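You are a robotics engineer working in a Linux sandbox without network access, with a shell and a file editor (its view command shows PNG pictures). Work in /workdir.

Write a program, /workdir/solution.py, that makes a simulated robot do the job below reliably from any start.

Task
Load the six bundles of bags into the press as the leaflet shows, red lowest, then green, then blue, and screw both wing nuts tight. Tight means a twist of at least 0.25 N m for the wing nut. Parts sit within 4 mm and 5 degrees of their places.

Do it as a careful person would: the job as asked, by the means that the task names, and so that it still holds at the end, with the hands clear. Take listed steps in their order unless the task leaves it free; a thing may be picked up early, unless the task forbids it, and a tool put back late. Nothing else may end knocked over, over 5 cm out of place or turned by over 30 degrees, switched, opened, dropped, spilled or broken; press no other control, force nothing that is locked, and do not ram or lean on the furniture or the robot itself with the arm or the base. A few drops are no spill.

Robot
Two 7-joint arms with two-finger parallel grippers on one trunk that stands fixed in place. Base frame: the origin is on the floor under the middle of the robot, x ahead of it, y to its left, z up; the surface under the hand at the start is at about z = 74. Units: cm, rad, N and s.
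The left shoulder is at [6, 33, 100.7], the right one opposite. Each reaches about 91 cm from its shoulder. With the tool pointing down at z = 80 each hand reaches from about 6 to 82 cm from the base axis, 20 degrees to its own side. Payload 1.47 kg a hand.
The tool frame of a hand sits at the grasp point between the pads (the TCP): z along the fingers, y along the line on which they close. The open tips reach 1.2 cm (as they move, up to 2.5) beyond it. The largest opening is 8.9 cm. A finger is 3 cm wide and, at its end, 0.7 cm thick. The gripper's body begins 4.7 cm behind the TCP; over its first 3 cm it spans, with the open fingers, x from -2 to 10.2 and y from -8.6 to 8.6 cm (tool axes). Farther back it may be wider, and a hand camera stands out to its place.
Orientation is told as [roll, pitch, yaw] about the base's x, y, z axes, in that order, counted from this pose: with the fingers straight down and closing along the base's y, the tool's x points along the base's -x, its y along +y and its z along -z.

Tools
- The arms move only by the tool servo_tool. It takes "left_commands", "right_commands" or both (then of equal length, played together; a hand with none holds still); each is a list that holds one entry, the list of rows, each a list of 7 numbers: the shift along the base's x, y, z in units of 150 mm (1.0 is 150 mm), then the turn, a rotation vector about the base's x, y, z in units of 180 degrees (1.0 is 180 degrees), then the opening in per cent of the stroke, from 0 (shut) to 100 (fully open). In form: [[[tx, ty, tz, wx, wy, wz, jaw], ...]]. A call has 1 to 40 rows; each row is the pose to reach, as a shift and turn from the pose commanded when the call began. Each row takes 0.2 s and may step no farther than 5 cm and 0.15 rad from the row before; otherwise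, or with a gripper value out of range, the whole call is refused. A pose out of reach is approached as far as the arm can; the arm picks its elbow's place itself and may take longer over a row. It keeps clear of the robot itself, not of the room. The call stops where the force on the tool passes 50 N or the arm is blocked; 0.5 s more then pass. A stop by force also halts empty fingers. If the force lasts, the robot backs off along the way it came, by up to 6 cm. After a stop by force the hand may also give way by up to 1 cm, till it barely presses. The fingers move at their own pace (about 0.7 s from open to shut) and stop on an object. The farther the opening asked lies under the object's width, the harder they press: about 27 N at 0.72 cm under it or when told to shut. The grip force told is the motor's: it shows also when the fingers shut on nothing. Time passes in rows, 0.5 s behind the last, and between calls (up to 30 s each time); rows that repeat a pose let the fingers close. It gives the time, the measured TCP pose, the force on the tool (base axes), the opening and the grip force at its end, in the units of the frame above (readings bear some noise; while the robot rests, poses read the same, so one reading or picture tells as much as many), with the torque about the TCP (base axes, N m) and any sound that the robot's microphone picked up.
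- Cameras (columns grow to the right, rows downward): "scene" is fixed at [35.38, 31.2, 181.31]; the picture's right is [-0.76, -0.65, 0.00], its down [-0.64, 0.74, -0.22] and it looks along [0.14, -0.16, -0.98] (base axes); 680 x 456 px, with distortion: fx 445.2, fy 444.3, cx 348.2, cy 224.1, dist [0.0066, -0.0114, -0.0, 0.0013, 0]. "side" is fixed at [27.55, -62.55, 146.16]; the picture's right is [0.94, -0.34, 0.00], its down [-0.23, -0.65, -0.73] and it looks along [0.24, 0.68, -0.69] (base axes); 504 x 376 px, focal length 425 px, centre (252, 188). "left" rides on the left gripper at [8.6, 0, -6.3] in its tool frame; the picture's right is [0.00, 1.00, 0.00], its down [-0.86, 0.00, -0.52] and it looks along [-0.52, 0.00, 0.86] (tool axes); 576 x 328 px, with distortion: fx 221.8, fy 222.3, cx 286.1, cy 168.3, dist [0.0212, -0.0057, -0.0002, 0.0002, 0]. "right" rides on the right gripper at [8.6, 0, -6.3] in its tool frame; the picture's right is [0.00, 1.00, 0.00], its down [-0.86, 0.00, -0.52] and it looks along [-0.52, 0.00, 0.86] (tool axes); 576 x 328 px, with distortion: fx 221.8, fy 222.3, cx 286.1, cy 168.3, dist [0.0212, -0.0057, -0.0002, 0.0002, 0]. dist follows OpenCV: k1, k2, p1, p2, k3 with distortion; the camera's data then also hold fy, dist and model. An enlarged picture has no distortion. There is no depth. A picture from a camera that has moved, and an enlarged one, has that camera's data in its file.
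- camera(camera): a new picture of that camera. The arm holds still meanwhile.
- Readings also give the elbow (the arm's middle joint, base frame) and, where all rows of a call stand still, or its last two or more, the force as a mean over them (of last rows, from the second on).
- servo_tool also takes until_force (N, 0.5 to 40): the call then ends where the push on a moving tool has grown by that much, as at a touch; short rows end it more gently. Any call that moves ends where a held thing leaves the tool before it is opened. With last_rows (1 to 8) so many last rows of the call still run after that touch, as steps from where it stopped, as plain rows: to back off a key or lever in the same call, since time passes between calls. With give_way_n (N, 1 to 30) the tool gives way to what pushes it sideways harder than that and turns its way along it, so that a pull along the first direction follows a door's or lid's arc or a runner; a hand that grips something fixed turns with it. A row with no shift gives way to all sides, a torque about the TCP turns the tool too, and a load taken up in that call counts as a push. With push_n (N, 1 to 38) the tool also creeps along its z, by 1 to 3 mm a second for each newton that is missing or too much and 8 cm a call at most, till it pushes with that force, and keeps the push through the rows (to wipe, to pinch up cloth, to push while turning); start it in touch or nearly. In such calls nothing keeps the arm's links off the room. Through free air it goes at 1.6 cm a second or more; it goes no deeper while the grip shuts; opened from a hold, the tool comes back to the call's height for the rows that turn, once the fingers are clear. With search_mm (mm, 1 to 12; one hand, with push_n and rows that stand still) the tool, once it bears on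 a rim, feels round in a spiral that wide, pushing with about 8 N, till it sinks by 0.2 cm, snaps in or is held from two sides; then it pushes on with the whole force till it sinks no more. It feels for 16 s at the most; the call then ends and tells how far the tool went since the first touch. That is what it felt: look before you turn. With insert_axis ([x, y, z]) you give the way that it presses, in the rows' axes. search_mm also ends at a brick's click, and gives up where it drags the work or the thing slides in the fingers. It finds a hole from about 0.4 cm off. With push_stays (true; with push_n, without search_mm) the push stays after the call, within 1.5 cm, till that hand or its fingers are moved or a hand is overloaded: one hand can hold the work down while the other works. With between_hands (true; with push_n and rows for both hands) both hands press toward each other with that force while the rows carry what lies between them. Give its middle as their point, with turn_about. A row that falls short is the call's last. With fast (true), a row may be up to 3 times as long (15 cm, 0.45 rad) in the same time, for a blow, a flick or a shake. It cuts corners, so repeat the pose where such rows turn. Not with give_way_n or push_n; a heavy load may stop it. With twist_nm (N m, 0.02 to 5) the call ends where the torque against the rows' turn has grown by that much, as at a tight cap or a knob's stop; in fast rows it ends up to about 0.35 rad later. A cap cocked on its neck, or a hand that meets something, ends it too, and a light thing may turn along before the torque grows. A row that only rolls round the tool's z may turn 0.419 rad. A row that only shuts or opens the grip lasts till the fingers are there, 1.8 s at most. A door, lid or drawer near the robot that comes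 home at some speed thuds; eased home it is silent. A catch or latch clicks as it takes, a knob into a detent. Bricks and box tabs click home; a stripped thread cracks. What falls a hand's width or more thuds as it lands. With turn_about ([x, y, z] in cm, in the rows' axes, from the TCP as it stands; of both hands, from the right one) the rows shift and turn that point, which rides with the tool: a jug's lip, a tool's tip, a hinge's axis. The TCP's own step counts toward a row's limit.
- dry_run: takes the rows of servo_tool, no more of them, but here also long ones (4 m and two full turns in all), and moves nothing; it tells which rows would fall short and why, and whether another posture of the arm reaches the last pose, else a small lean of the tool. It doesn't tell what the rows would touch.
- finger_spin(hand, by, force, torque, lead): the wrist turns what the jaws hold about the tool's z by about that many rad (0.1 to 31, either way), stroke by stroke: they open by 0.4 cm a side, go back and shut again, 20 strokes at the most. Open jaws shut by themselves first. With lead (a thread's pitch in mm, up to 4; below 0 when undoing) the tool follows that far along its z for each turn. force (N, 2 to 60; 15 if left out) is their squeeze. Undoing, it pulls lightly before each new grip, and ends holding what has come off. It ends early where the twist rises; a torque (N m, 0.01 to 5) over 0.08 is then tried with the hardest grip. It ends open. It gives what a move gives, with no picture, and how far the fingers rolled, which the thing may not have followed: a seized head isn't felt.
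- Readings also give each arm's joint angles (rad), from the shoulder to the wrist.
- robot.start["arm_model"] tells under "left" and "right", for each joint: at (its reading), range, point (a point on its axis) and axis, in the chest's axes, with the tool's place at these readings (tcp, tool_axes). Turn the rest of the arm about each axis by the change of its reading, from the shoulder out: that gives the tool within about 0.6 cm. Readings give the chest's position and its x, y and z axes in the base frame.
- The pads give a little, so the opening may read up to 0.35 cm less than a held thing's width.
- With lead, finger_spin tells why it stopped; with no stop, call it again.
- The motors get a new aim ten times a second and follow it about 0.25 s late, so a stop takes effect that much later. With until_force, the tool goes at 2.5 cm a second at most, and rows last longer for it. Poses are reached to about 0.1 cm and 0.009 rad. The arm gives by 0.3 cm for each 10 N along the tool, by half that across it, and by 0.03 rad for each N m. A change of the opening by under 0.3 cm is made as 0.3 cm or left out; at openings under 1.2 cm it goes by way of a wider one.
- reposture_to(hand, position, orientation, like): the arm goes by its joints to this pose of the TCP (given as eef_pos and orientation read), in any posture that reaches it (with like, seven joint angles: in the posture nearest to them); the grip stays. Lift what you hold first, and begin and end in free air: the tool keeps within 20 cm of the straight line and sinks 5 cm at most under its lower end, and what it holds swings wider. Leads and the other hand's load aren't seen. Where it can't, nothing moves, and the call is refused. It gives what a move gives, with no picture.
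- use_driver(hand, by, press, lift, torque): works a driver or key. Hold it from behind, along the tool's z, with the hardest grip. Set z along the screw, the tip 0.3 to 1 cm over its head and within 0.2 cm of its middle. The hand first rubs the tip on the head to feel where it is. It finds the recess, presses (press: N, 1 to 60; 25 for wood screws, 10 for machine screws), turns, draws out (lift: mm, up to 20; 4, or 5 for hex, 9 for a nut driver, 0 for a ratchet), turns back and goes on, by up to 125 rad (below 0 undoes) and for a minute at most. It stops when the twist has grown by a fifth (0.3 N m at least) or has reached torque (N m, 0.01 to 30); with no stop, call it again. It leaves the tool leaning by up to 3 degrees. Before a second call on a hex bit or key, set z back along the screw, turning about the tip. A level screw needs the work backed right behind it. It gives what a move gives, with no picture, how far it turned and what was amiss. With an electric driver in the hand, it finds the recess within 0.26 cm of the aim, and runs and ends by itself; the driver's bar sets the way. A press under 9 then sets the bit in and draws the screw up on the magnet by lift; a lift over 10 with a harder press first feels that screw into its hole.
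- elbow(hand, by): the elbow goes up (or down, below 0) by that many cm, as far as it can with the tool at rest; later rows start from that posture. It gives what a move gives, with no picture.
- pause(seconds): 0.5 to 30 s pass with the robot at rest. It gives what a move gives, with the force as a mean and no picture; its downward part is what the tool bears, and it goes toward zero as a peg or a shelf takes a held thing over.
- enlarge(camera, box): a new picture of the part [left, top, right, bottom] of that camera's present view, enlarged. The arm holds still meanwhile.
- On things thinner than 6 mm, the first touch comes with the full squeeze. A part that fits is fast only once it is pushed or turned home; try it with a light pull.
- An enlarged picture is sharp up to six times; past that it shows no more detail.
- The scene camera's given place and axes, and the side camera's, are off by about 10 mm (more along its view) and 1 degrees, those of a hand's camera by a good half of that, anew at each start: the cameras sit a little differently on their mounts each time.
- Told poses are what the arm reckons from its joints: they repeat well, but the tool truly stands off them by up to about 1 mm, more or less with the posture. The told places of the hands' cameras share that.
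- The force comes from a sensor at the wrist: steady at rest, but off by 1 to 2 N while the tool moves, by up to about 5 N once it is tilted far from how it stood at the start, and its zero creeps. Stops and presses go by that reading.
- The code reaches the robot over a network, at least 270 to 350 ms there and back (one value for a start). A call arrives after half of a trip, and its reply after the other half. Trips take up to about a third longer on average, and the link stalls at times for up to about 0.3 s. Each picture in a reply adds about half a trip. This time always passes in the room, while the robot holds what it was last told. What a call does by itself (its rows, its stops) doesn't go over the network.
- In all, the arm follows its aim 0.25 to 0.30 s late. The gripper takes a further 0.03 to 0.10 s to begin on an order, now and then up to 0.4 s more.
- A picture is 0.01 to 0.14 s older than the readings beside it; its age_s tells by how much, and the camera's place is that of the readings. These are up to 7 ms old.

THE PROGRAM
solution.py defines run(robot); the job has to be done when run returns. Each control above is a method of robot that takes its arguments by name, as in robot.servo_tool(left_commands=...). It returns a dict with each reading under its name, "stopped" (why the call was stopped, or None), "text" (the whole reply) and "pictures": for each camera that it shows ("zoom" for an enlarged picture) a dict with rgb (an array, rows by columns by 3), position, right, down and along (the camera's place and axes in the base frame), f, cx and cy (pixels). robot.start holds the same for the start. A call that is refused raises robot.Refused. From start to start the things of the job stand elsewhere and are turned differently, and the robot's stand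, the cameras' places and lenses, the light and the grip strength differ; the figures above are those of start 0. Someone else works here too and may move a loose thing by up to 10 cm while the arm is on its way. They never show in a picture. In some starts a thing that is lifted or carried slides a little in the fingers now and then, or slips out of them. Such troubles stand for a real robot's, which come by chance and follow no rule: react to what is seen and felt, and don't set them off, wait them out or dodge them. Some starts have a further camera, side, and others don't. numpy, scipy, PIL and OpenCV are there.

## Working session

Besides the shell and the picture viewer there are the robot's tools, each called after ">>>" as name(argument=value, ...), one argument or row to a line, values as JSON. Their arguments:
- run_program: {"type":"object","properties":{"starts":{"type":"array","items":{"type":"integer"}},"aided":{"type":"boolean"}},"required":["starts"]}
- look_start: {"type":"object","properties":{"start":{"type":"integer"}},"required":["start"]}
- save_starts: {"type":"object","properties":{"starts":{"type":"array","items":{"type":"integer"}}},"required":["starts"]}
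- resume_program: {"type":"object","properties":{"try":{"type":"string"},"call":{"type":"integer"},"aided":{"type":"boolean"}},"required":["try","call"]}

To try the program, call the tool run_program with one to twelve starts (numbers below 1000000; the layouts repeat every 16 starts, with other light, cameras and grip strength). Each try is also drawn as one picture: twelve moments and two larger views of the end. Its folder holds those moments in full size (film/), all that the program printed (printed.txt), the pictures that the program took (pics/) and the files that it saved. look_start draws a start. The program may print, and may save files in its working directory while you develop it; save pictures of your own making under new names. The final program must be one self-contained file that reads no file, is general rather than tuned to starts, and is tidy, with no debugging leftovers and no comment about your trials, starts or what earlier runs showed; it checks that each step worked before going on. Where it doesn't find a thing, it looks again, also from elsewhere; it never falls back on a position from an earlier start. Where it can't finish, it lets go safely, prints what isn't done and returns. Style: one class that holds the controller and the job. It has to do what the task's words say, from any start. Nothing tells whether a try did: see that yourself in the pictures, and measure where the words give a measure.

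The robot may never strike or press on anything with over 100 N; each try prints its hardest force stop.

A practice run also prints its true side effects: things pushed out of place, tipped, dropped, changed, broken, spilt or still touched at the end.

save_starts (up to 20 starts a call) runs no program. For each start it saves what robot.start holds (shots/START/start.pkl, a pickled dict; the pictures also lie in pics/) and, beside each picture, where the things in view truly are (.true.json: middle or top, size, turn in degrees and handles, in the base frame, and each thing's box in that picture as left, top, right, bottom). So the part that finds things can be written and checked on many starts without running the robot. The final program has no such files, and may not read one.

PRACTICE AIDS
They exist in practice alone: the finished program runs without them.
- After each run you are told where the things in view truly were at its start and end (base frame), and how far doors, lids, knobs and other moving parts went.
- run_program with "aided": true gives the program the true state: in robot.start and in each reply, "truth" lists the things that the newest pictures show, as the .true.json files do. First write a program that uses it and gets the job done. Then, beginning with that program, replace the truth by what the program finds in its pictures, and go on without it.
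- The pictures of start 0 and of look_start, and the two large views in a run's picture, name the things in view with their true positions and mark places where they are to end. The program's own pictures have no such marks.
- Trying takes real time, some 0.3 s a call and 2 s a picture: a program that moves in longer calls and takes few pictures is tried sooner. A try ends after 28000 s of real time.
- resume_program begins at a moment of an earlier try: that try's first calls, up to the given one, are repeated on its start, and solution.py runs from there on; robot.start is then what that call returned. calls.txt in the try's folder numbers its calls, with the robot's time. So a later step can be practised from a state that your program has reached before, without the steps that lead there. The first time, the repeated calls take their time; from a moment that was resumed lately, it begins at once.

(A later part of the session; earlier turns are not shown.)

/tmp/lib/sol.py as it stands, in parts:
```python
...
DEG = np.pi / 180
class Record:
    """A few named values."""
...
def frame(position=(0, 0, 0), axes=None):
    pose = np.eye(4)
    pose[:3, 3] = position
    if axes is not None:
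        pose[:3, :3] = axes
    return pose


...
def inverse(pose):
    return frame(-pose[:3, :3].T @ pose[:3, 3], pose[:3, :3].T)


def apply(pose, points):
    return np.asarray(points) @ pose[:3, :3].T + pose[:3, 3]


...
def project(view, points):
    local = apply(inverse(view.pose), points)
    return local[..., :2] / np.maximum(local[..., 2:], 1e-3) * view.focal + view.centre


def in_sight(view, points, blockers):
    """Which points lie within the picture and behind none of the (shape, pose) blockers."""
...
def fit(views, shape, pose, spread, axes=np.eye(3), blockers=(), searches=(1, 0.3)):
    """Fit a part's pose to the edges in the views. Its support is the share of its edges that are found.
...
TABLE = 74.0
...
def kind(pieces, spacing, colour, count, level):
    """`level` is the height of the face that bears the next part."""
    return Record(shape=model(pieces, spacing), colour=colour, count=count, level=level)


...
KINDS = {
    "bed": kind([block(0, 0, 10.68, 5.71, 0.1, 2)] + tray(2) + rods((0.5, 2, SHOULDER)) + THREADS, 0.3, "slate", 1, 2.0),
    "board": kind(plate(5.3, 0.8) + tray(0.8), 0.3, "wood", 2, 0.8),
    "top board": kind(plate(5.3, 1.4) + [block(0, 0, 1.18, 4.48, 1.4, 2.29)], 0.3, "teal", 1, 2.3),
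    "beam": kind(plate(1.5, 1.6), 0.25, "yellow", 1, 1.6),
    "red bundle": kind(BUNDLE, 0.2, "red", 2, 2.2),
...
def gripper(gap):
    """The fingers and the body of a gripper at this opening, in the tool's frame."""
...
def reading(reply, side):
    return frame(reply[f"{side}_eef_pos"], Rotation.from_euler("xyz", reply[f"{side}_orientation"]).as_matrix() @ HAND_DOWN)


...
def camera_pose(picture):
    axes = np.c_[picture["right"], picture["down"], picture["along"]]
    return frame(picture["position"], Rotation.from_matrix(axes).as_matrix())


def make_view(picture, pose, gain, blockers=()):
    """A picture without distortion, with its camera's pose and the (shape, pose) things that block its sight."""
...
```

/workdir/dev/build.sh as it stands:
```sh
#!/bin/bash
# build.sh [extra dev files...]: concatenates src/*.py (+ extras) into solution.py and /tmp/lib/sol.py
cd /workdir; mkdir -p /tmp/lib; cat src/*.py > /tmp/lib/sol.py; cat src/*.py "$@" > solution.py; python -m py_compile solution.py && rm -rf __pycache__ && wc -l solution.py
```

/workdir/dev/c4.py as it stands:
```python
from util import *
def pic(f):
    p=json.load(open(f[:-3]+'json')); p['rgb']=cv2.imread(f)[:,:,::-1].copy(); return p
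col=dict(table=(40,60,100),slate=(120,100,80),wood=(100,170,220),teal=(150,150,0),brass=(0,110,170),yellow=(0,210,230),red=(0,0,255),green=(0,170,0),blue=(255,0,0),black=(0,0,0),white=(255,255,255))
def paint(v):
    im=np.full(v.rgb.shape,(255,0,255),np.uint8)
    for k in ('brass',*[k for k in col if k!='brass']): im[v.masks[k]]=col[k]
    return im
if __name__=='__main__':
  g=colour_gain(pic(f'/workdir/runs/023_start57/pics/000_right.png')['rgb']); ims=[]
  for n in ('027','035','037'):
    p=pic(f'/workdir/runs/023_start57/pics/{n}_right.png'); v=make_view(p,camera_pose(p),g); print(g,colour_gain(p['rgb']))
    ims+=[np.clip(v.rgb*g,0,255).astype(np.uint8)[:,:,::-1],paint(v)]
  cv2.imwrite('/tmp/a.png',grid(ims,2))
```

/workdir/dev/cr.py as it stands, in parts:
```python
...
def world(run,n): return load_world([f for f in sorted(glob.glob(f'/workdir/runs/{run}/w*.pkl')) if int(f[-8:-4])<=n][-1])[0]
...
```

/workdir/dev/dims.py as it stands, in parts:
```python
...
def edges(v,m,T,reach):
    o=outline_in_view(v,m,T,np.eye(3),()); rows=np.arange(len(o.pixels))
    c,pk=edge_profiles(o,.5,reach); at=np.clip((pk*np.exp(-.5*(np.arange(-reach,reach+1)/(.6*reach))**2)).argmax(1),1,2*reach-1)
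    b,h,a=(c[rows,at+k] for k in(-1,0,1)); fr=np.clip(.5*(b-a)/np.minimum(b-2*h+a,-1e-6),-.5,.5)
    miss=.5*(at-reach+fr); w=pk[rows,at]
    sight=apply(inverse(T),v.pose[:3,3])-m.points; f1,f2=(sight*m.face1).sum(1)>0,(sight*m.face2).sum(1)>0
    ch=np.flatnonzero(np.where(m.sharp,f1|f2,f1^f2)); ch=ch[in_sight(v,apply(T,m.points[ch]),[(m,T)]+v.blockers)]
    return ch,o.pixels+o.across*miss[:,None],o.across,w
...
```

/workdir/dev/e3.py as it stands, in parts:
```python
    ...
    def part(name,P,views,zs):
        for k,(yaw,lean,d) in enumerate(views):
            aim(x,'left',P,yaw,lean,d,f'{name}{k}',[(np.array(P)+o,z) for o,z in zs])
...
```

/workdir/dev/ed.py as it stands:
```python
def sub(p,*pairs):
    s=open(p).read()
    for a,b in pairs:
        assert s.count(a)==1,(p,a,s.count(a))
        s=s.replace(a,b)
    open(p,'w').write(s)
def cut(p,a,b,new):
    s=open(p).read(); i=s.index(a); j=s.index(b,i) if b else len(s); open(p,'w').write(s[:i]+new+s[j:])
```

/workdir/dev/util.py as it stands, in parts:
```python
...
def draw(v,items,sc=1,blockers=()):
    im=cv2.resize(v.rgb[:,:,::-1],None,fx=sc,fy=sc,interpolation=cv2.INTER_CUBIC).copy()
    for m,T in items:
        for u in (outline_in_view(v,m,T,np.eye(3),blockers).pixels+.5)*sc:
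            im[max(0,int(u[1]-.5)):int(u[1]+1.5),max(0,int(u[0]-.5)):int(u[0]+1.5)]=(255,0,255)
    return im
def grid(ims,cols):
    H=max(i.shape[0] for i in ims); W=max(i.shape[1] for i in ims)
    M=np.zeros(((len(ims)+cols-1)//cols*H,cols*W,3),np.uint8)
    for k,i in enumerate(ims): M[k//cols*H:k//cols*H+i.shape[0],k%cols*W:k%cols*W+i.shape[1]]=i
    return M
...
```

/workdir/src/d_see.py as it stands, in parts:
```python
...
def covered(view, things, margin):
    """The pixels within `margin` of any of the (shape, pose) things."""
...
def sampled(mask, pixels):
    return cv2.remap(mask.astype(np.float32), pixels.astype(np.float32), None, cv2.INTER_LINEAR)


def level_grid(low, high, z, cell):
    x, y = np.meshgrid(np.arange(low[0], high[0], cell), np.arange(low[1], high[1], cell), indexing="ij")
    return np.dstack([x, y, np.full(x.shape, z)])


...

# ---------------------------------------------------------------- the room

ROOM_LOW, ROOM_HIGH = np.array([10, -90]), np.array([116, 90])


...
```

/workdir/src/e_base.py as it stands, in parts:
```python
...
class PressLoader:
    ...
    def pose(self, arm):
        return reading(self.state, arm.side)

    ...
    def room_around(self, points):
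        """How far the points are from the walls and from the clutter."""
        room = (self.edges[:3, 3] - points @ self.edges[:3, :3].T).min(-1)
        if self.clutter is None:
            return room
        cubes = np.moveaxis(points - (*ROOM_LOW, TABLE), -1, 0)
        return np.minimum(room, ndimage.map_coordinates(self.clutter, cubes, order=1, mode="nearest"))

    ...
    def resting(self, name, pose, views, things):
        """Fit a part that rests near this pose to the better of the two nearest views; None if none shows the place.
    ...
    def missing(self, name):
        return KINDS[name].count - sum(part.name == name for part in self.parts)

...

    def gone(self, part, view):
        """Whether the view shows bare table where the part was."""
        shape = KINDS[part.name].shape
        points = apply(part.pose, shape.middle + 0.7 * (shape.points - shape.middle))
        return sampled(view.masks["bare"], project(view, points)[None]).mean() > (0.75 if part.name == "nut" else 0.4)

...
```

```bash
cd /workdir/dev; cat > vw.py <<'E'
from cr import *
from c4 import pic,paint
def views(run,calls,P):
    out=[]; S=P.robot.start
    for n in calls:
        f=glob.glob(f'/workdir/runs/{run}/pics/{n:03d}_*.png')[0]; side=f[:-4].split('_')[-1]
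        if side=='zoom': continue
        arm=P.arms[side=='right']; p=pic(f)
        m0=inverse(reading(S,side))@camera_pose(S['pictures'][side]); hand=camera_pose(p)@inverse(m0)
        v=make_view(p,hand@arm.mount,arm.gain,[(gripper(8.9).in_view,hand)]); v.n=n; out.append(v)
    return out
def crop(v,pt,h=45,sc=3,items=(),im=None):
    im=draw(v,items,sc) if im is None else cv2.resize(im,None,fx=sc,fy=sc,interpolation=cv2.INTER_NEAREST)
    u=((project(v,np.array(pt,float))+.5)*sc); return cv2.getRectSubPix(im,(2*h*sc,2*h*sc),(float(u[0]),float(u[1])))
CASES={'57':('026_start57',196,'red bundle',(58.4,21.2,76.7),[156,161,165,167,169,171,174,178,180,182,184,186,188,190,192,194,196]),
'58':('026_start58',285,'red bundle',(56.1,-11.1,76.5),[201,205,208,210,212,214,216,218,221,223,225,229]),
'61':('026_start61',532,'beam',(68.7,19.1,75.5),[494,498,501,503,505,507,511,513,516,518,520,522,524,526,528,530,532]),
'60':('026_start60',367,'buffer',(60.1,12.0,86.5),[363,367])}
if __name__=='__main__':
    ims=[]
    for k,(run,n,name,pt,calls) in CASES.items():
        P=world(run,n); V=views(run,calls[:3],P)
        ims+=[crop(v,pt,60 if name=='beam' else 40,2 if name=='beam' else 3) for v in V]+[np.zeros((2,2,3),np.uint8)]*(3-len(V))+[crop(V[0],pt,40,3,im=paint(V[0]))]
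    cv2.imwrite('/tmp/a.png',grid(ims,4))
E
python vw.py
```

```text
Traceback (most recent call last):
  File "/workdir/dev/vw.py", line 22, in <module>
    P=world(run,n); V=views(run,calls[:3],P)
                      ~~~~~^^^^^^^^^^^^^^^^^
  File "/workdir/dev/vw.py", line 6, in views
    f=glob.glob(f'/workdir/runs/{run}/pics/{n:03d}_*.png')[0]; side=f[:-4].split('_')[-1]
      ~~~~~~~~~~~~~~~~~~~~~~~~~~~~~~~~~~~~~~~~~~~~~~~~~~~~^^^
IndexError: list index out of range
```

View /tmp/a.png

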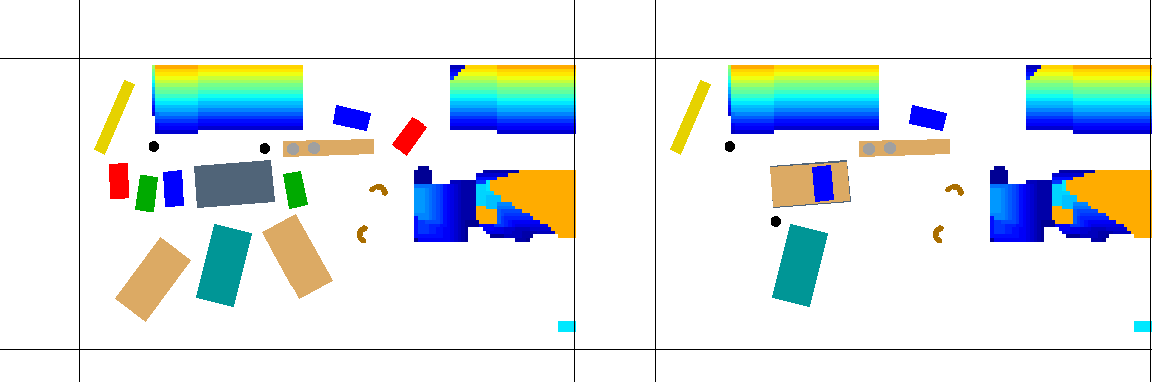

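```bash
cd /workdir/runs/026_start57; ls pics | grep png | tr '\n' ' ' | cut -c1-1500; echo; sed -n 170,182p calls.txt | cut -c1-150; grep -E "^[0-9]+ (camera|enlarge)" log.txt | awk '{printf "%s ", $1}' | cut -c1-400
```

```text
000_left.png 000_right.png 000_scene.png 000_side.png 005_left.png 009_left.png 012_left.png 014_left.png 017_left.png 020_left.png 022_left.png 027_right.png 030_right.png 032_right.png 035_right.png 037_right.png 040_right.png 042_right.png 050_zoom.png 054_zoom.png 056_zoom.png 070_zoom.png 084_right.png 088_right.png 099_right.png 104_right.png 107_right.png 114_right.png 117_right.png 126_right.png 134_left.png 137_left.png 148_left.png 154_left.png 157_left.png 170_left.png 174_left.png 177_left.png 189_left.png 194_right.png 198_left.png 201_left.png 203_left.png 205_left.png 208_right.png 213_left.png 215_left.png 217_right.png 220_right.png 222_right.png 224_right.png 226_right.png 228_right.png 231_right.png 233_right.png 237_left.png 245_left.png 247_left.png 249_left.png 251_left.png 254_right.png 259_left.png 263_right.png 266_left.png 270_right.png 272_right.png 274_right.png 276_right.png 278_right.png 281_right.png 283_right.png 286_right.png 290_left.png 294_right.png 297_right.png 299_right.png 301_right.png 303_right.png 305_right.png 307_right.png 309_right.png 312_right.png 315_left.png 317_left.png 319_left.png 321_left.png 323_left.png 326_left.png 329_left.png 336_left.png 339_left.png 342_left.png 344_left.png 347_right.png 351_left.png 355_right.png 358_left.png 362_right.png 364_right.png 366_right.png 368_right.png 370_right.png 372_right.png 374_right.png 378_right.png 382_left.png 386_right.png 388_right.png 390_right.png 392_right.png 394_right.

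170 400.4 s reposture_to
171 400.7 s camera
172 404.8 s reposture_to
173 407.9 s reposture_to
174 408.2 s camera
175 413.0 s reposture_to
176 415.1 s reposture_to
177 417.0 s reposture_to
178 417.3 s camera
179 421.8 s reposture_to
180 422.1 s camera
181 426.9 s reposture_to
182 427.2 s camera
4 7 9 11 13 15 17 21 23 25 27 29 31 33 39 42 44 54 65 68 77 81 84 90 92 100 107 110 120 125 128 139 143 146 156 161 165 167 169 171 174 178 180 182 184 186 188 190 192 194 196 200 204 206 208 210 213 217 221 224 227 229 231 233 235 237 239 242 246 250 252 254 256 258 260 262 264 266 269 271 273 275 277 279 282 286 289 291 293 296 300 304 307 310 312 314 316 318 320 322 325 329 333 335 337 339 341 
```

```bash
cd /workdir/dev; python - <<'E'
from ed import sub
sub('vw.py',("        f=glob.glob(f'/workdir/runs/{run}/pics/{n:03d}_*.png')[0];","        f=files[shots.index(n)];"),
("    for n in calls:\n","""    files=sorted((f for f in glob.glob(f'/workdir/runs/{run}/pics/*.png') if '/000_' not in f),key=lambda f:int(f.split('/')[-1].split('_')[0]))
    shots=[int(l.split()[0]) for l in open(f'/workdir/runs/{run}/log.txt') if l[0].isdigit() and l.split()[1] in ('camera','enlarge')]
    for n in calls:\n"""))
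E
python vw.py
```

```text
(no output)
```

View /tmp/a.png

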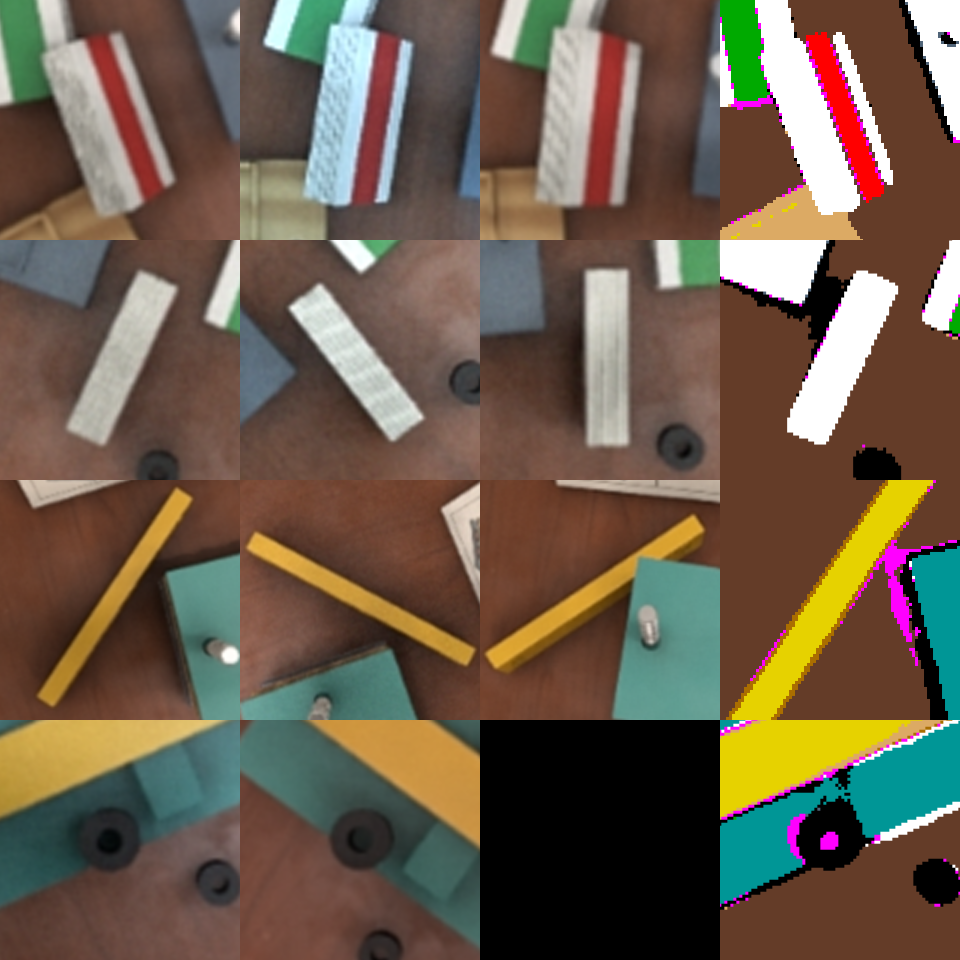

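```bash
cd /workdir; cp -r src /tmp/src_w8; cd dev; python - <<'E'
from ed import sub,cut
sub('../src/d_see.py',("""

# ---------------------------------------------------------------- the room
""",'''

def silhouettes(views, name, things):
    """A function that tells how well the views agree that points lie in such a part, leaving out the known things."""
    masks = []
    for view in views:
        own = view.masks[KINDS[name].colour] | (view.masks["white"] & ("bundle" in name))
        known = covered(view, things, 0.15) | ~view.masks["open"]
        masks.append(cv2.GaussianBlur(np.where(known, 0, np.where(own, 1, -1.5)).astype(np.float32), (0, 0), 0.8))

    def agreement(points):
        votes = np.array([sampled(mask, project(view, points)) for view, mask in zip(views, masks)])
        return votes.sum(0) / (np.abs(votes).sum(0) + 1)

    return agreement


def fill_silhouettes(agreement, shape, near, random):
    """The pose near a point, at any tilt short of upside down, at which the shape agrees best with the silhouettes."""
    points = random.permutation(shape.points)[:80] - shape.middle
    points -= 0.1 * np.sign(points)
    turns = Rotation.from_quat(random.normal(size=(3000, 4)))
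    middles = near + random.normal(0, 0.25 * shape.radius, (3000, 3))
    for stray in np.geomspace(0.25 * shape.radius, 0.05, 22):
        axes = turns.as_matrix()
        world = middles[:, None] + points @ axes.transpose(0, 2, 1)
        scores = np.where(world[..., 2] > TABLE, agreement(world), -1).mean(1) - (axes[:, 2, 2] < -0.3)
        best = np.argsort(-scores)[:40]
        parents, strays = np.tile(best, 25), stray * (np.arange(1000) >= 40)[:, None]
        arms = np.linalg.norm(shape.size * (1 - np.eye(3)), axis=1) / 2
        turns = turns[parents] * Rotation.from_rotvec(random.normal(size=(1000, 3)) * strays / arms)
        middles = middles[parents] + 0.6 * random.normal(size=(1000, 3)) * strays
    return frame(middles[0], turns[0].as_matrix()) @ frame(-shape.middle)


# ---------------------------------------------------------------- the room
'''))
sub('../src/e_base.py',('''    def gone(self, part, view):''','''    def hunt(self, name, views):
        """Add a missing part that rests askew, found by its silhouettes in several views."""
        shape, things = KINDS[name].shape, self.things()
        agreement = silhouettes(views, name, things)
        cubes = np.array([level_grid((20, -70), (100, 70), TABLE + z, 0.8) for z in np.arange(0.4, 12, 0.8)])
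        scores = ndimage.gaussian_filter(np.array([np.maximum(0, agreement(grid)) for grid in cubes])
                                         * (self.room_around(cubes) > 0.5), 0.2 * shape.radius)
        near = cubes.reshape(-1, 3)[scores.argmax()]
        views = sorted((view for view in views if in_sight(view, near[None], [*view.blockers, *things])[0]),
                       key=lambda view: np.linalg.norm(view.pose[:3, 3] - near))[:6]
        if len(views) > 2:
            agreement, spread = silhouettes(views, name, things), [0.3] * 3 + [5 * DEG] * 3
            best = max((fit(views, shape, fill_silhouettes(agreement, shape, near, self.random), spread, blockers=things)
                        for _ in range(3)), key=lambda each: each.support)
            say("hunt", name, near, best.support, best.points, apply(best.pose, shape.middle), best.pose[2, :3])
            if best.support > 0.7 and agreement(apply(best.pose, shape.points)[None]).mean() > 0:
                self.parts.append(Record(name=name, pose=best.pose, seat=None, moves=0, misses=0, tight=False))

    def gone(self, part, view):'''))
E
./build.sh; cat > q3.py <<'E'
from vw import *
ims=[]
for k,(run,n,name,pt,calls) in CASES.items():
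  for cnt in (4,6,99):
    P=world(run,n); 
    if k=='60':
        continue
    V=views(run,calls[:cnt],P); t=time.time(); print(k,cnt,P.missing(name),pt)
    P.hunt(name,V); print('  ',round(time.time()-t,1))
    if cnt==6 and not P.missing(name): ims+=[crop(v,pt,60 if name=='beam' else 40,2 if name=='beam' else 3,[(KINDS[name].shape,P.parts[-1].pose)]) for v in V[2:]]
cv2.imwrite('/tmp/a.png',grid(ims,4))
E
python q3.py
```

```text
1918 solution.py
57 4 1 (58.4, 21.2, 76.7)
hunt red bundle [79.2 15.6 81.6] 0.39914468995010693 1403 [80.377 14.119 78.584] [-0.278 -0.797  0.537]
   1.6
57 6 1 (58.4, 21.2, 76.7)
hunt red bundle [80.  15.6 81.6] 0.41782059000602045 1661 [80.317 14.351 79.077] [-0.016 -0.999  0.042]
   2.1
57 99 1 (58.4, 21.2, 76.7)
hunt red bundle [59.2 45.2 85.6] 0.07721680101824353 2357 [58.361 50.71  79.3  ] [-0.417  0.5    0.759]
   2.2
58 4 1 (56.1, -11.1, 76.5)
hunt red bundle [78.4  0.4 80.8] 0.6820809248554913 865 [79.358  0.894 79.115] [ 0.458  0.862 -0.216]
   1.3
58 6 1 (56.1, -11.1, 76.5)
hunt red bundle [79.2  0.4 80.8] 0.5281873373807459 1153 [80.571 -0.758 79.271] [-0.244  0.957  0.159]
   1.5
58 99 1 (56.1, -11.1, 76.5)
hunt red bundle [80.8 13.2 84. ] 0.34980323567993005 2287 [83.193 14.212 78.342] [ 0.097 -0.812  0.576]
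   2.2
61 4 1 (68.7, 19.1, 75.5)
hunt beam [64.8 24.4 74.4] 0.7167381974248928 1398 [68.932 19.416 75.255] [0.002 1.    0.016]
   1.5
61 6 1 (68.7, 19.1, 75.5)
hunt beam [66.4 22.  74.4] 0.6083254493850521 2114 [68.905 19.353 75.632] [-0.     0.999  0.053]
   1.9
61 99 1 (68.7, 19.1, 75.5)
hunt beam [65.6 22.8 74.4] 0.6097445600756859 2114 [68.905 19.354 75.628] [-0.    -0.999  0.054]
   2.2Traceback (most recent call last):
  File "/workdir/dev/q3.py", line 11, in <module>
    cv2.imwrite('/tmp/a.png',grid(ims,4))
                             ~~~~^^^^^^^
  File "/workdir/dev/util.py", line 20, in grid
    H=max(i.shape[0] for i in ims); W=max(i.shape[1] for i in ims)
ValueError: max() iterable argument is empty
```

View /tmp/a.png

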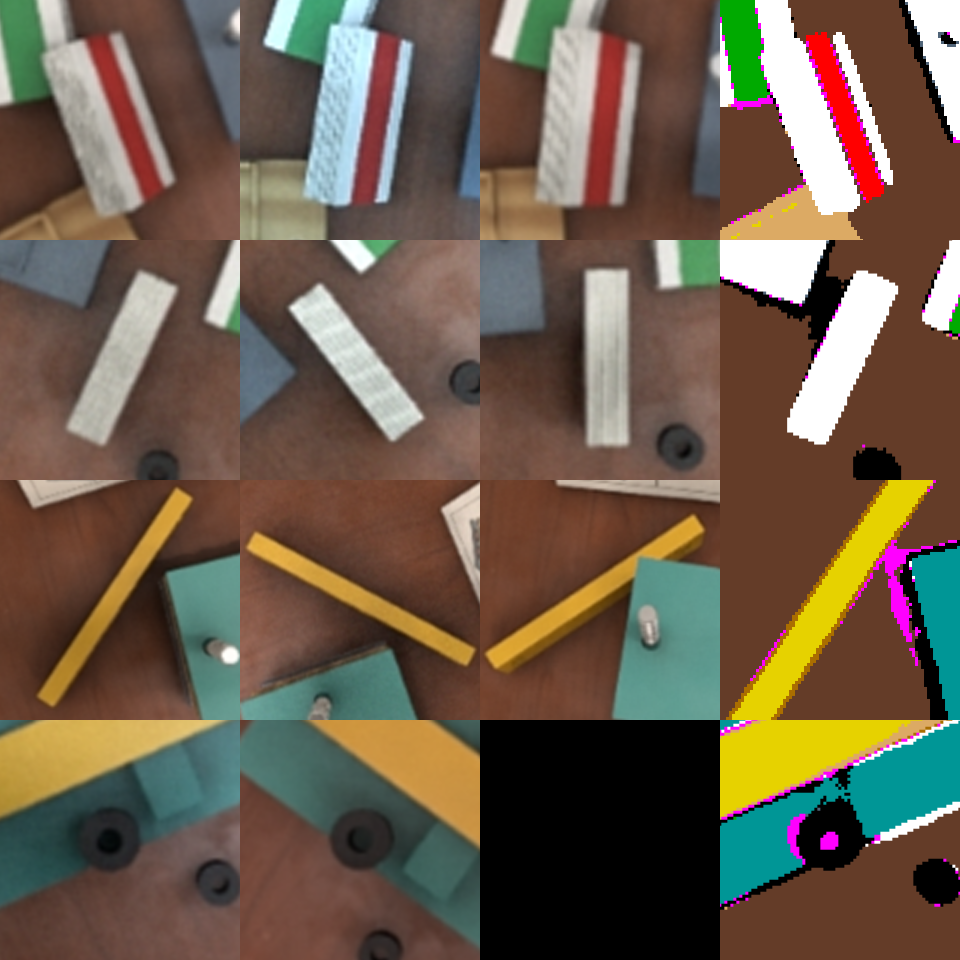

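```bash
cd /workdir/dev; python - <<'E'
from ed import sub,cut
sub('../src/d_see.py',('''def silhouettes(views, name, things):
    """A function that tells how well the views agree that points lie in such a part, leaving out the known things."""
''','''def on_the_table(view):
    """Where each pixel's ray meets the table."""
    pixels = np.moveaxis(np.indices(view.rgb.shape[:2])[::-1], 0, 2)
    rays = np.dstack([(pixels - view.centre) / view.focal, np.ones(pixels.shape[:2])]) @ view.pose[:3, :3].T
    return view.pose[:3, 3] + rays * (TABLE - view.pose[2, 3]) / np.minimum(rays[..., 2:], -0.01)


def silhouettes(views, name, things, room_around):
    """A function that tells how well the views agree that points lie in such a part. What is known to be there has no say."""
'''),('''covered(view, things, 0.15) | ~view.masks["open"]
''','''covered(view, things, 0.15) | ~view.masks["open"] | (room_around(on_the_table(view)) < 1)
'''))
cut('../src/e_base.py','    def hunt(','    def gone(','''    def hunt(self, name, views):
        """Add a missing part that rests askew, found by its silhouettes in several views."""
        shape, things = KINDS[name].shape, self.things()
        agreement = silhouettes(views, name, things, self.room_around)
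        cubes = np.array([level_grid((20, -70), (100, 70), TABLE + z, 0.8) for z in np.arange(0.4, 12, 0.8)])
        scores = ndimage.gaussian_filter(np.array([np.maximum(0, agreement(grid)) for grid in cubes]), 1 + 0.15 * shape.radius)
        for _ in range(3):
            near = cubes.reshape(-1, 3)[scores.argmax()]
            scores[np.linalg.norm(cubes - near, axis=-1) < shape.radius + 2] = 0
            nearest = sorted((view for view in views if in_sight(view, near[None], [*view.blockers, *things])[0]),
                             key=lambda view: np.linalg.norm(view.pose[:3, 3] - near))[:6]
            if len(nearest) > 2 and self.missing(name):
                agreement, spread = silhouettes(nearest, name, things, self.room_around), [0.3] * 3 + [5 * DEG] * 3
                best = max((fit(nearest, shape, fill_silhouettes(agreement, shape, near, self.random), spread, blockers=things)
                            for _ in range(3)), key=lambda each: each.support)
                seen = self.resting(name, best.pose, nearest, things)
                say("hunt", name, near, best.support, seen and seen.support, apply(best.pose, shape.middle), best.pose[2, :3], agreement(apply(best.pose, shape.points)[None]).mean())
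                if best.support > 0.55 and seen and seen.support > 0.75 and agreement(apply(seen.pose, shape.points)[None]).mean() > 0:
                    self.parts.append(Record(name=name, pose=seen.pose, seat=None, moves=0, misses=0, tight=False))

''')
E
./build.sh; python q3.py
```

```text
1927 solution.py
57 4 1 (58.4, 21.2, 76.7)
hunt red bundle [57.6 22.  74.4] 0.8185053380782918 1.0 [58.394 21.739 76.64 ] [ 0.901 -0.013  0.434] 0.124382265
   1.8
57 6 1 (58.4, 21.2, 76.7)
hunt red bundle [58.4 22.  74.4] 0.6298543689320388 0.8392857142857143 [58.135 20.416 76.679] [-0.98   0.008 -0.198] -0.16706863
   2.1
57 99 1 (58.4, 21.2, 76.7)
hunt red bundle [ 20.  -50.8  85.6] 0.2346185397867104 0.25862068965517243 [ 19.517 -51.954  81.334] [ 0.021 -0.677  0.736] 0.6790276
hunt red bundle [ 20.  -58.8  84. ] 0.2049956933677864 0.39803439803439805 [ 18.08  -59.379  78.416] [-0.219  0.8    0.559] 0.70626605
hunt red bundle [58.4 22.  74.4] 0.8113561708118254 0.9940652818991098 [58.453 21.764 76.618] [-0.904 -0.005 -0.427] 0.10537888
   5.4
58 4 1 (56.1, -11.1, 76.5)
   0.1
58 6 1 (56.1, -11.1, 76.5)
hunt red bundle [86.4 27.6 74.4] 0.6217440543601359 0.8377192982456141 [84.042 25.376 78.759] [-0.623 -0.706 -0.337] 0.40920123
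   1.5
58 99 1 (56.1, -11.1, 76.5)
hunt red bundle [84.  23.6 80. ] 0.5998563218390804 0.7248157248157249 [84.148 24.82  79.756] [ 0.643 -0.694  0.324] 0.4877935
hunt red bundle [81.6 18.8 85.6] 0.5702479338842975 0.7445255474452555 [83.782 23.334 81.901] [ 0.535 -0.747  0.393] 0.37729326
   4.0
61 4 1 (68.7, 19.1, 75.5)
hunt beam [66.4 22.  74.4] 0.7195994277539342 1.0 [68.933 19.414 75.257] [ 0.002 -1.    -0.017] 0.6160797
   1.8
61 6 1 (68.7, 19.1, 75.5)
hunt beam [66.4 22.  74.4] 0.6125827814569537 1.0 [68.907 19.353 75.632] [0.    0.999 0.054] 0.43778333
   2.3
61 99 1 (68.7, 19.1, 75.5)
hunt beam [65.6 22.8 74.4] 0.6078524124881741 1.0 [68.904 19.355 75.628] [-0.     0.999 -0.054] 0.43859294
   2.6
```

```bash
cd /workdir/dev; cat > q4.py <<'E'
from vw import *
run,n,name,pt,calls=CASES[sys.argv[1]]
P=world(run,n); V=views(run,calls[:6],P); ims=[]; things=P.things()
print([(p.name,p.pose[:3,3].round(1).tolist()) for p in P.parts if 'red' in p.name])
for v in V:
    own = v.masks[KINDS[name].colour] | (v.masks["white"] & ("bundle" in name))
    known = covered(v, things, 0.15) | ~v.masks["open"] | (P.room_around(on_the_table(v)) < 1)
    im=v.rgb[:,:,::-1].copy(); im[known]=im[known]//2+np.array([100,0,0],np.uint8); im[own&~known]=(0,255,0)
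    ims.append(im)
cv2.imwrite('/tmp/a.png',grid(ims,2))
E
python q4.py 58
```

```text
[('red bundle', [63.4, 6.4, 75.9])]
```

View /tmp/a.png

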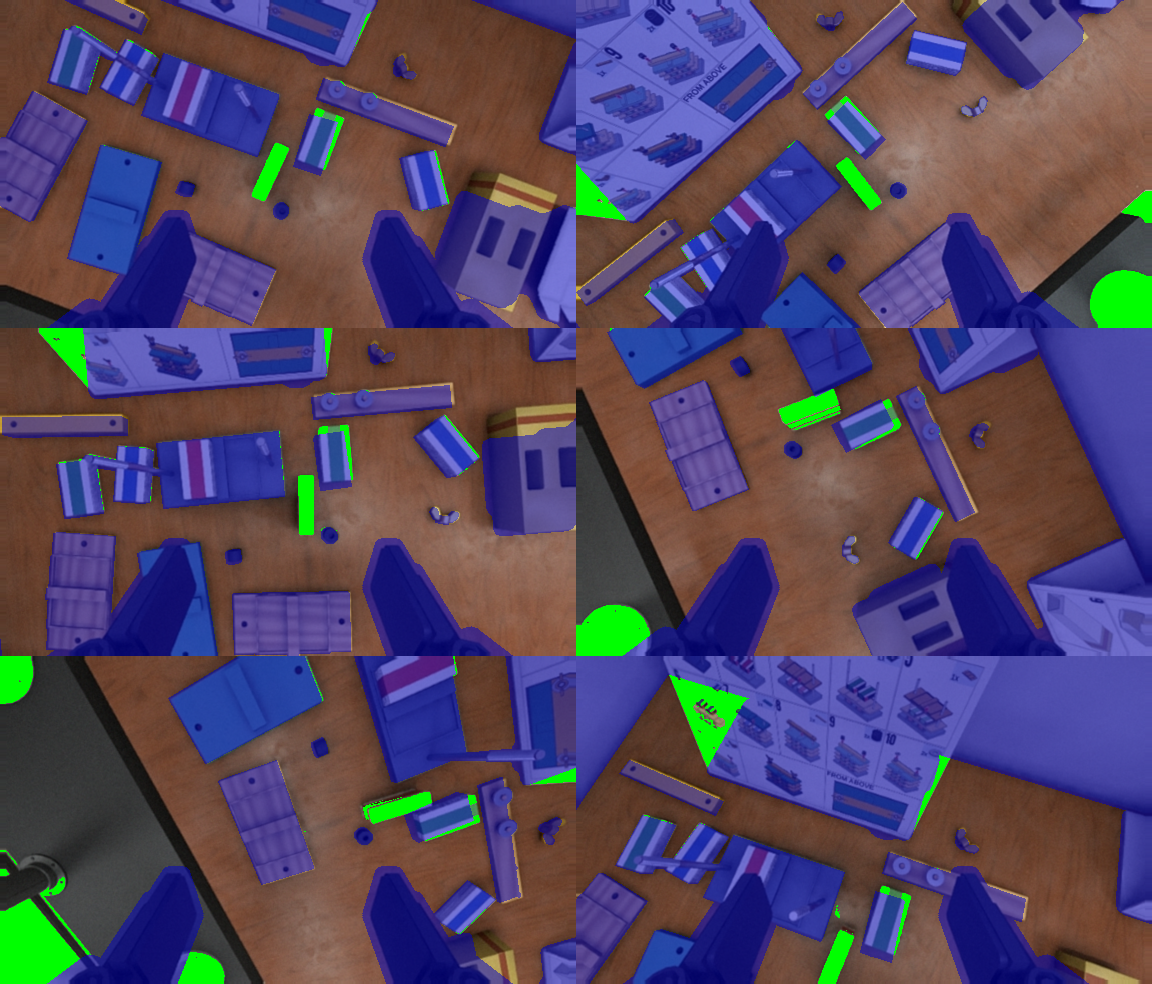

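```bash
cd /workdir/dev; python - <<'E'
from ed import sub,cut
cut('../src/d_see.py','def on_the_table(','def fill_silhouettes(','''def ray_points(view, z):
    """Where each pixel's ray comes down to this height."""
    pixels = np.moveaxis(np.indices(view.rgb.shape[:2])[::-1], 0, 2)
    rays = np.dstack([(pixels - view.centre) / view.focal, np.ones(pixels.shape[:2])]) @ view.pose[:3, :3].T
    return view.pose[:3, 3] + rays * (z - view.pose[2, 3]) / np.minimum(rays[..., 2:], -0.01)


def agreement(silhouettes, points):
    """How well the (view, votes) silhouettes agree that the points lie in their part."""
    votes = np.array([sampled(votes, project(view, points)) for view, votes in silhouettes])
    return votes.sum(0) / (np.abs(votes).sum(0) + 1.5)


def swollen(shape, by):
    """Points along the shape's edges, about its middle and moved outward."""
    points = shape.points - shape.middle
    return points + by * np.sign(points)


''')
cut('../src/d_see.py','def fill_silhouettes(','    turns = Rotation.from_quat','''def fill_silhouettes(silhouettes, shape, near, random):
    """The pose near a point, at any tilt short of upside down, at which the shape agrees best with the silhouettes."""
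    points = random.permutation(swollen(shape, -0.1))[:80]
''')
sub('../src/d_see.py',('agreement(world)','agreement(silhouettes, world)'))
cut('../src/e_base.py','    def hunt(','    def gone(','''    def silhouette(self, name, view):
        """Each pixel's vote for or against a missing part of this kind. What is known to be there has no vote."""
        own = view.masks[KINDS[name].colour] | (view.masks["white"] & ("bundle" in name))
        known = covered(view, self.things(), 0.15) | ~view.masks["open"] | (ray_points(view, TABLE) @ self.edges[3, :3] > self.edges[3, 3])
        for z in TABLE + np.arange(0, 20, 4):
            known |= self.room_around(ray_points(view, z)) < 1.5
        votes = np.where(known, 0, np.where(ndimage.binary_closing(own, np.ones((3, 3))), 1, -1.5))
        return view, cv2.GaussianBlur(votes.astype(np.float32), (0, 0), 0.8)

    def hunt(self, name, views):
        """Add a missing part that rests askew, found by its silhouettes in several views."""
        shape, things = KINDS[name].shape, self.things()
        silhouettes = [self.silhouette(name, view) for view in views]
        cubes = np.array([level_grid((20, -70), (100, 70), TABLE + z, 0.8) for z in np.arange(0.4, 12, 0.8)])
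        scores = np.array([np.maximum(0, agreement(silhouettes, grid)) for grid in cubes])
        scores = ndimage.gaussian_filter(scores, 0.7 + 0.15 * shape.radius, mode="constant")
        for _ in range(4):
            near = cubes.reshape(-1, 3)[scores.argmax()]
            scores[np.linalg.norm(cubes - near, axis=-1) < shape.radius + 2] = 0
            nearest = sorted((each for each in silhouettes if in_sight(each[0], near[None], [*each[0].blockers, *things])[0]),
                             key=lambda each: np.linalg.norm(each[0].pose[:3, 3] - near))[:6]
            if len(nearest) > 2 and self.missing(name):
                views, spread = [view for view, _ in nearest], [0.3] * 3 + [5 * DEG] * 3
                best = max((fit(views, shape, fill_silhouettes(nearest, shape, near, self.random), spread, blockers=things)
                            for _ in range(4)), key=lambda each: each.support)
                inside, outside = (agreement(nearest, apply(best.pose, shape.middle + swollen(shape, by))[None]).mean() for by in (-0.25, 0.8))
                seen = self.resting(name, best.pose, views, things)
                say("hunt", name, near, np.array([best.support, seen.support if seen else 0, inside, outside]), apply(best.pose, shape.middle), best.pose[2, :3])
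                if inside > 0.3 and outside < 0 and seen and seen.support > 0.8:
                    self.parts.append(Record(name=name, pose=seen.pose, seat=None, moves=0, misses=0, tight=False))

''')
E
./build.sh; python q3.py
```

```text
1934 solution.py
57 4 1 (58.4, 21.2, 76.7)
hunt red bundle [58.4 22.  76.8] [0.615 0.778 0.437 0.006] [57.588 20.843 78.937] [ 0.048 -0.971 -0.234]
hunt red bundle [59.2 19.6 84. ] [0.591 0.718 0.443 0.007] [58.178 20.811 78.749] [ 0.092 -0.971 -0.221]
hunt red bundle [55.2  2.8 76.8] [ 0.541  0.734 -0.001 -0.218] [56.829  4.862 77.97 ] [ 0.985 -0.157  0.065]
hunt red bundle [64.  25.2 82.4] [0.609 0.849 0.443 0.004] [57.817 20.825 78.781] [ 0.02  -0.975 -0.223]
   8.9
57 6 1 (58.4, 21.2, 76.7)
hunt red bundle [58.4 22.  76.8] [ 0.527  0.622  0.316 -0.215] [58.68  19.962 78.84 ] [-0.152 -0.956  0.25 ]
hunt red bundle [59.2 19.6 84. ] [ 0.539  0.902  0.431 -0.024] [58.531 22.126 79.272] [ 0.121 -0.956 -0.266]
   5.8
57 99 1 (58.4, 21.2, 76.7)
hunt red bundle [58.4 22.  76. ] [ 0.804  0.988  0.483 -0.248] [58.448 21.776 76.576] [ 0.907 -0.004  0.421]
   4.8
58 4 1 (56.1, -11.1, 76.5)
hunt red bundle [ 58.4 -11.6  78.4] [ 0.686  1.     0.669 -0.657] [ 56.299 -11.319  76.821] [-1.     0.001  0.012]
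   2.7
58 6 1 (56.1, -11.1, 76.5)
hunt red bundle [ 58.4 -11.6  78.4] [ 0.65   0.905  0.628 -0.635] [ 56.232 -11.354  77.702] [ 0.881  0.47  -0.053]
   3.5
58 99 1 (56.1, -11.1, 76.5)
hunt red bundle [ 54.4 -10.8  76.8] [ 0.591  0.905  0.612 -0.629] [ 56.458 -11.34   78.22 ] [ 0.78   0.624 -0.052]
   4.2
61 4 1 (68.7, 19.1, 75.5)
hunt beam [66.4 22.  76.8] [ 0.715  1.     0.705 -0.524] [68.929 19.42  75.254] [ 0.002 -1.    -0.017]
   2.6
61 6 1 (68.7, 19.1, 75.5)
hunt beam [66.4 22.  76.8] [ 0.609  1.     0.658 -0.566] [68.904 19.357 75.628] [-0.     0.999  0.055]
   3.4
61 99 1 (68.7, 19.1, 75.5)
hunt beam [64.8 23.6 76. ] [ 0.606  1.     0.659 -0.566] [68.904 19.355 75.628] [-0.     0.999 -0.054]
   4.5
```

```bash
cd /workdir/dev; python - <<'E'
from ed import sub,cut
cut('../src/d_see.py','def fill_silhouettes(','''

# ---------------------------------------------------------------- the room''','''def fill_silhouettes(silhouettes, shape, near, random):
    """The pose near a point, touching the table at any tilt short of upside down, that fills the silhouettes best."""
    some, corners = random.permutation(len(shape.points))[:60], np.concatenate(shape.hulls) - shape.middle
    points = np.r_[swollen(shape, -0.15)[some], swollen(shape, 0.6)[some]]
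    levers = np.linalg.norm(shape.size * (1 - np.eye(3)), axis=1) / 2
    turns = Rotation.from_quat(random.normal(size=(3000, 4)))
    middles = near + random.normal(0, 0.25 * shape.radius, (3000, 3))
    for stray in np.geomspace(0.25 * shape.radius, 0.05, 22):
        axes = turns.as_matrix()
        middles[:, 2] = TABLE - (axes[:, 2] @ corners.T).min(1)
        inside, outside = np.split(agreement(silhouettes, middles[:, None] + points @ axes.transpose(0, 2, 1)), 2, 1)
        parents = np.tile(np.argsort((0.5 * outside - inside).mean(1) + (axes[:, 2, 2] < -0.3))[:40], 20)
        strays = stray * (np.arange(800) >= 40)[:, None]
        turns = turns[parents] * Rotation.from_rotvec(random.normal(size=(800, 3)) * strays / levers)
        middles = middles[parents] + 0.6 * random.normal(size=(800, 3)) * strays
    return frame(middles[0], turns[0].as_matrix()) @ frame(-shape.middle)
''')
sub('../src/e_base.py',("[0.3] * 3 + [5 * DEG] * 3","[0.2, 0.2, 0.1] + [3 * DEG] * 3"))
E
./build.sh; python q3.py
```

```text
1935 solution.py
57 4 1 (58.4, 21.2, 76.7)
hunt red bundle [58.4 22.  76.8] [ 0.806  0.964  0.447 -0.227] [58.406 21.775 76.585] [ 0.914 -0.006  0.405]
   2.9
57 6 1 (58.4, 21.2, 76.7)
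hunt red bundle [58.4 22.  76.8] [ 0.793  0.973  0.487 -0.22 ] [58.448 21.782 76.582] [0.911 0.002 0.413]
   3.4
57 99 1 (58.4, 21.2, 76.7)
hunt red bundle [58.4 22.  76. ] [ 0.81   0.991  0.477 -0.251] [58.449 21.76  76.633] [0.906 0.001 0.424]
   4.9
58 4 1 (56.1, -11.1, 76.5)
hunt red bundle [ 58.4 -11.6  78.4] [ 0.686  1.     0.671 -0.657] [ 56.298 -11.316  76.803] [-1.     0.003  0.011]
   2.7
58 6 1 (56.1, -11.1, 76.5)
hunt red bundle [ 58.4 -11.6  78.4] [ 0.697  1.     0.66  -0.692] [ 56.294 -11.283  76.698] [ 1.     0.013 -0.006]
   3.7
58 99 1 (56.1, -11.1, 76.5)
hunt red bundle [ 54.4 -10.8  76.8] [ 0.701  1.     0.66  -0.692] [ 56.294 -11.283  76.696] [ 1.     0.013 -0.006]
   4.4
61 4 1 (68.7, 19.1, 75.5)
hunt beam [66.4 22.  76.8] [ 0.725  1.     0.706 -0.525] [68.933 19.394 75.369] [-0.002 -1.     0.023]
   2.7
61 6 1 (68.7, 19.1, 75.5)
hunt beam [66.4 22.  76.8] [ 0.602  1.     0.662 -0.565] [68.895 19.36  75.662] [ 0.002 -0.999  0.051]
   3.6
61 99 1 (68.7, 19.1, 75.5)
hunt beam [64.8 23.6 76. ] [ 0.605  1.     0.661 -0.565] [68.897 19.36  75.659] [ 0.001 -0.999  0.052]
   4.7
```

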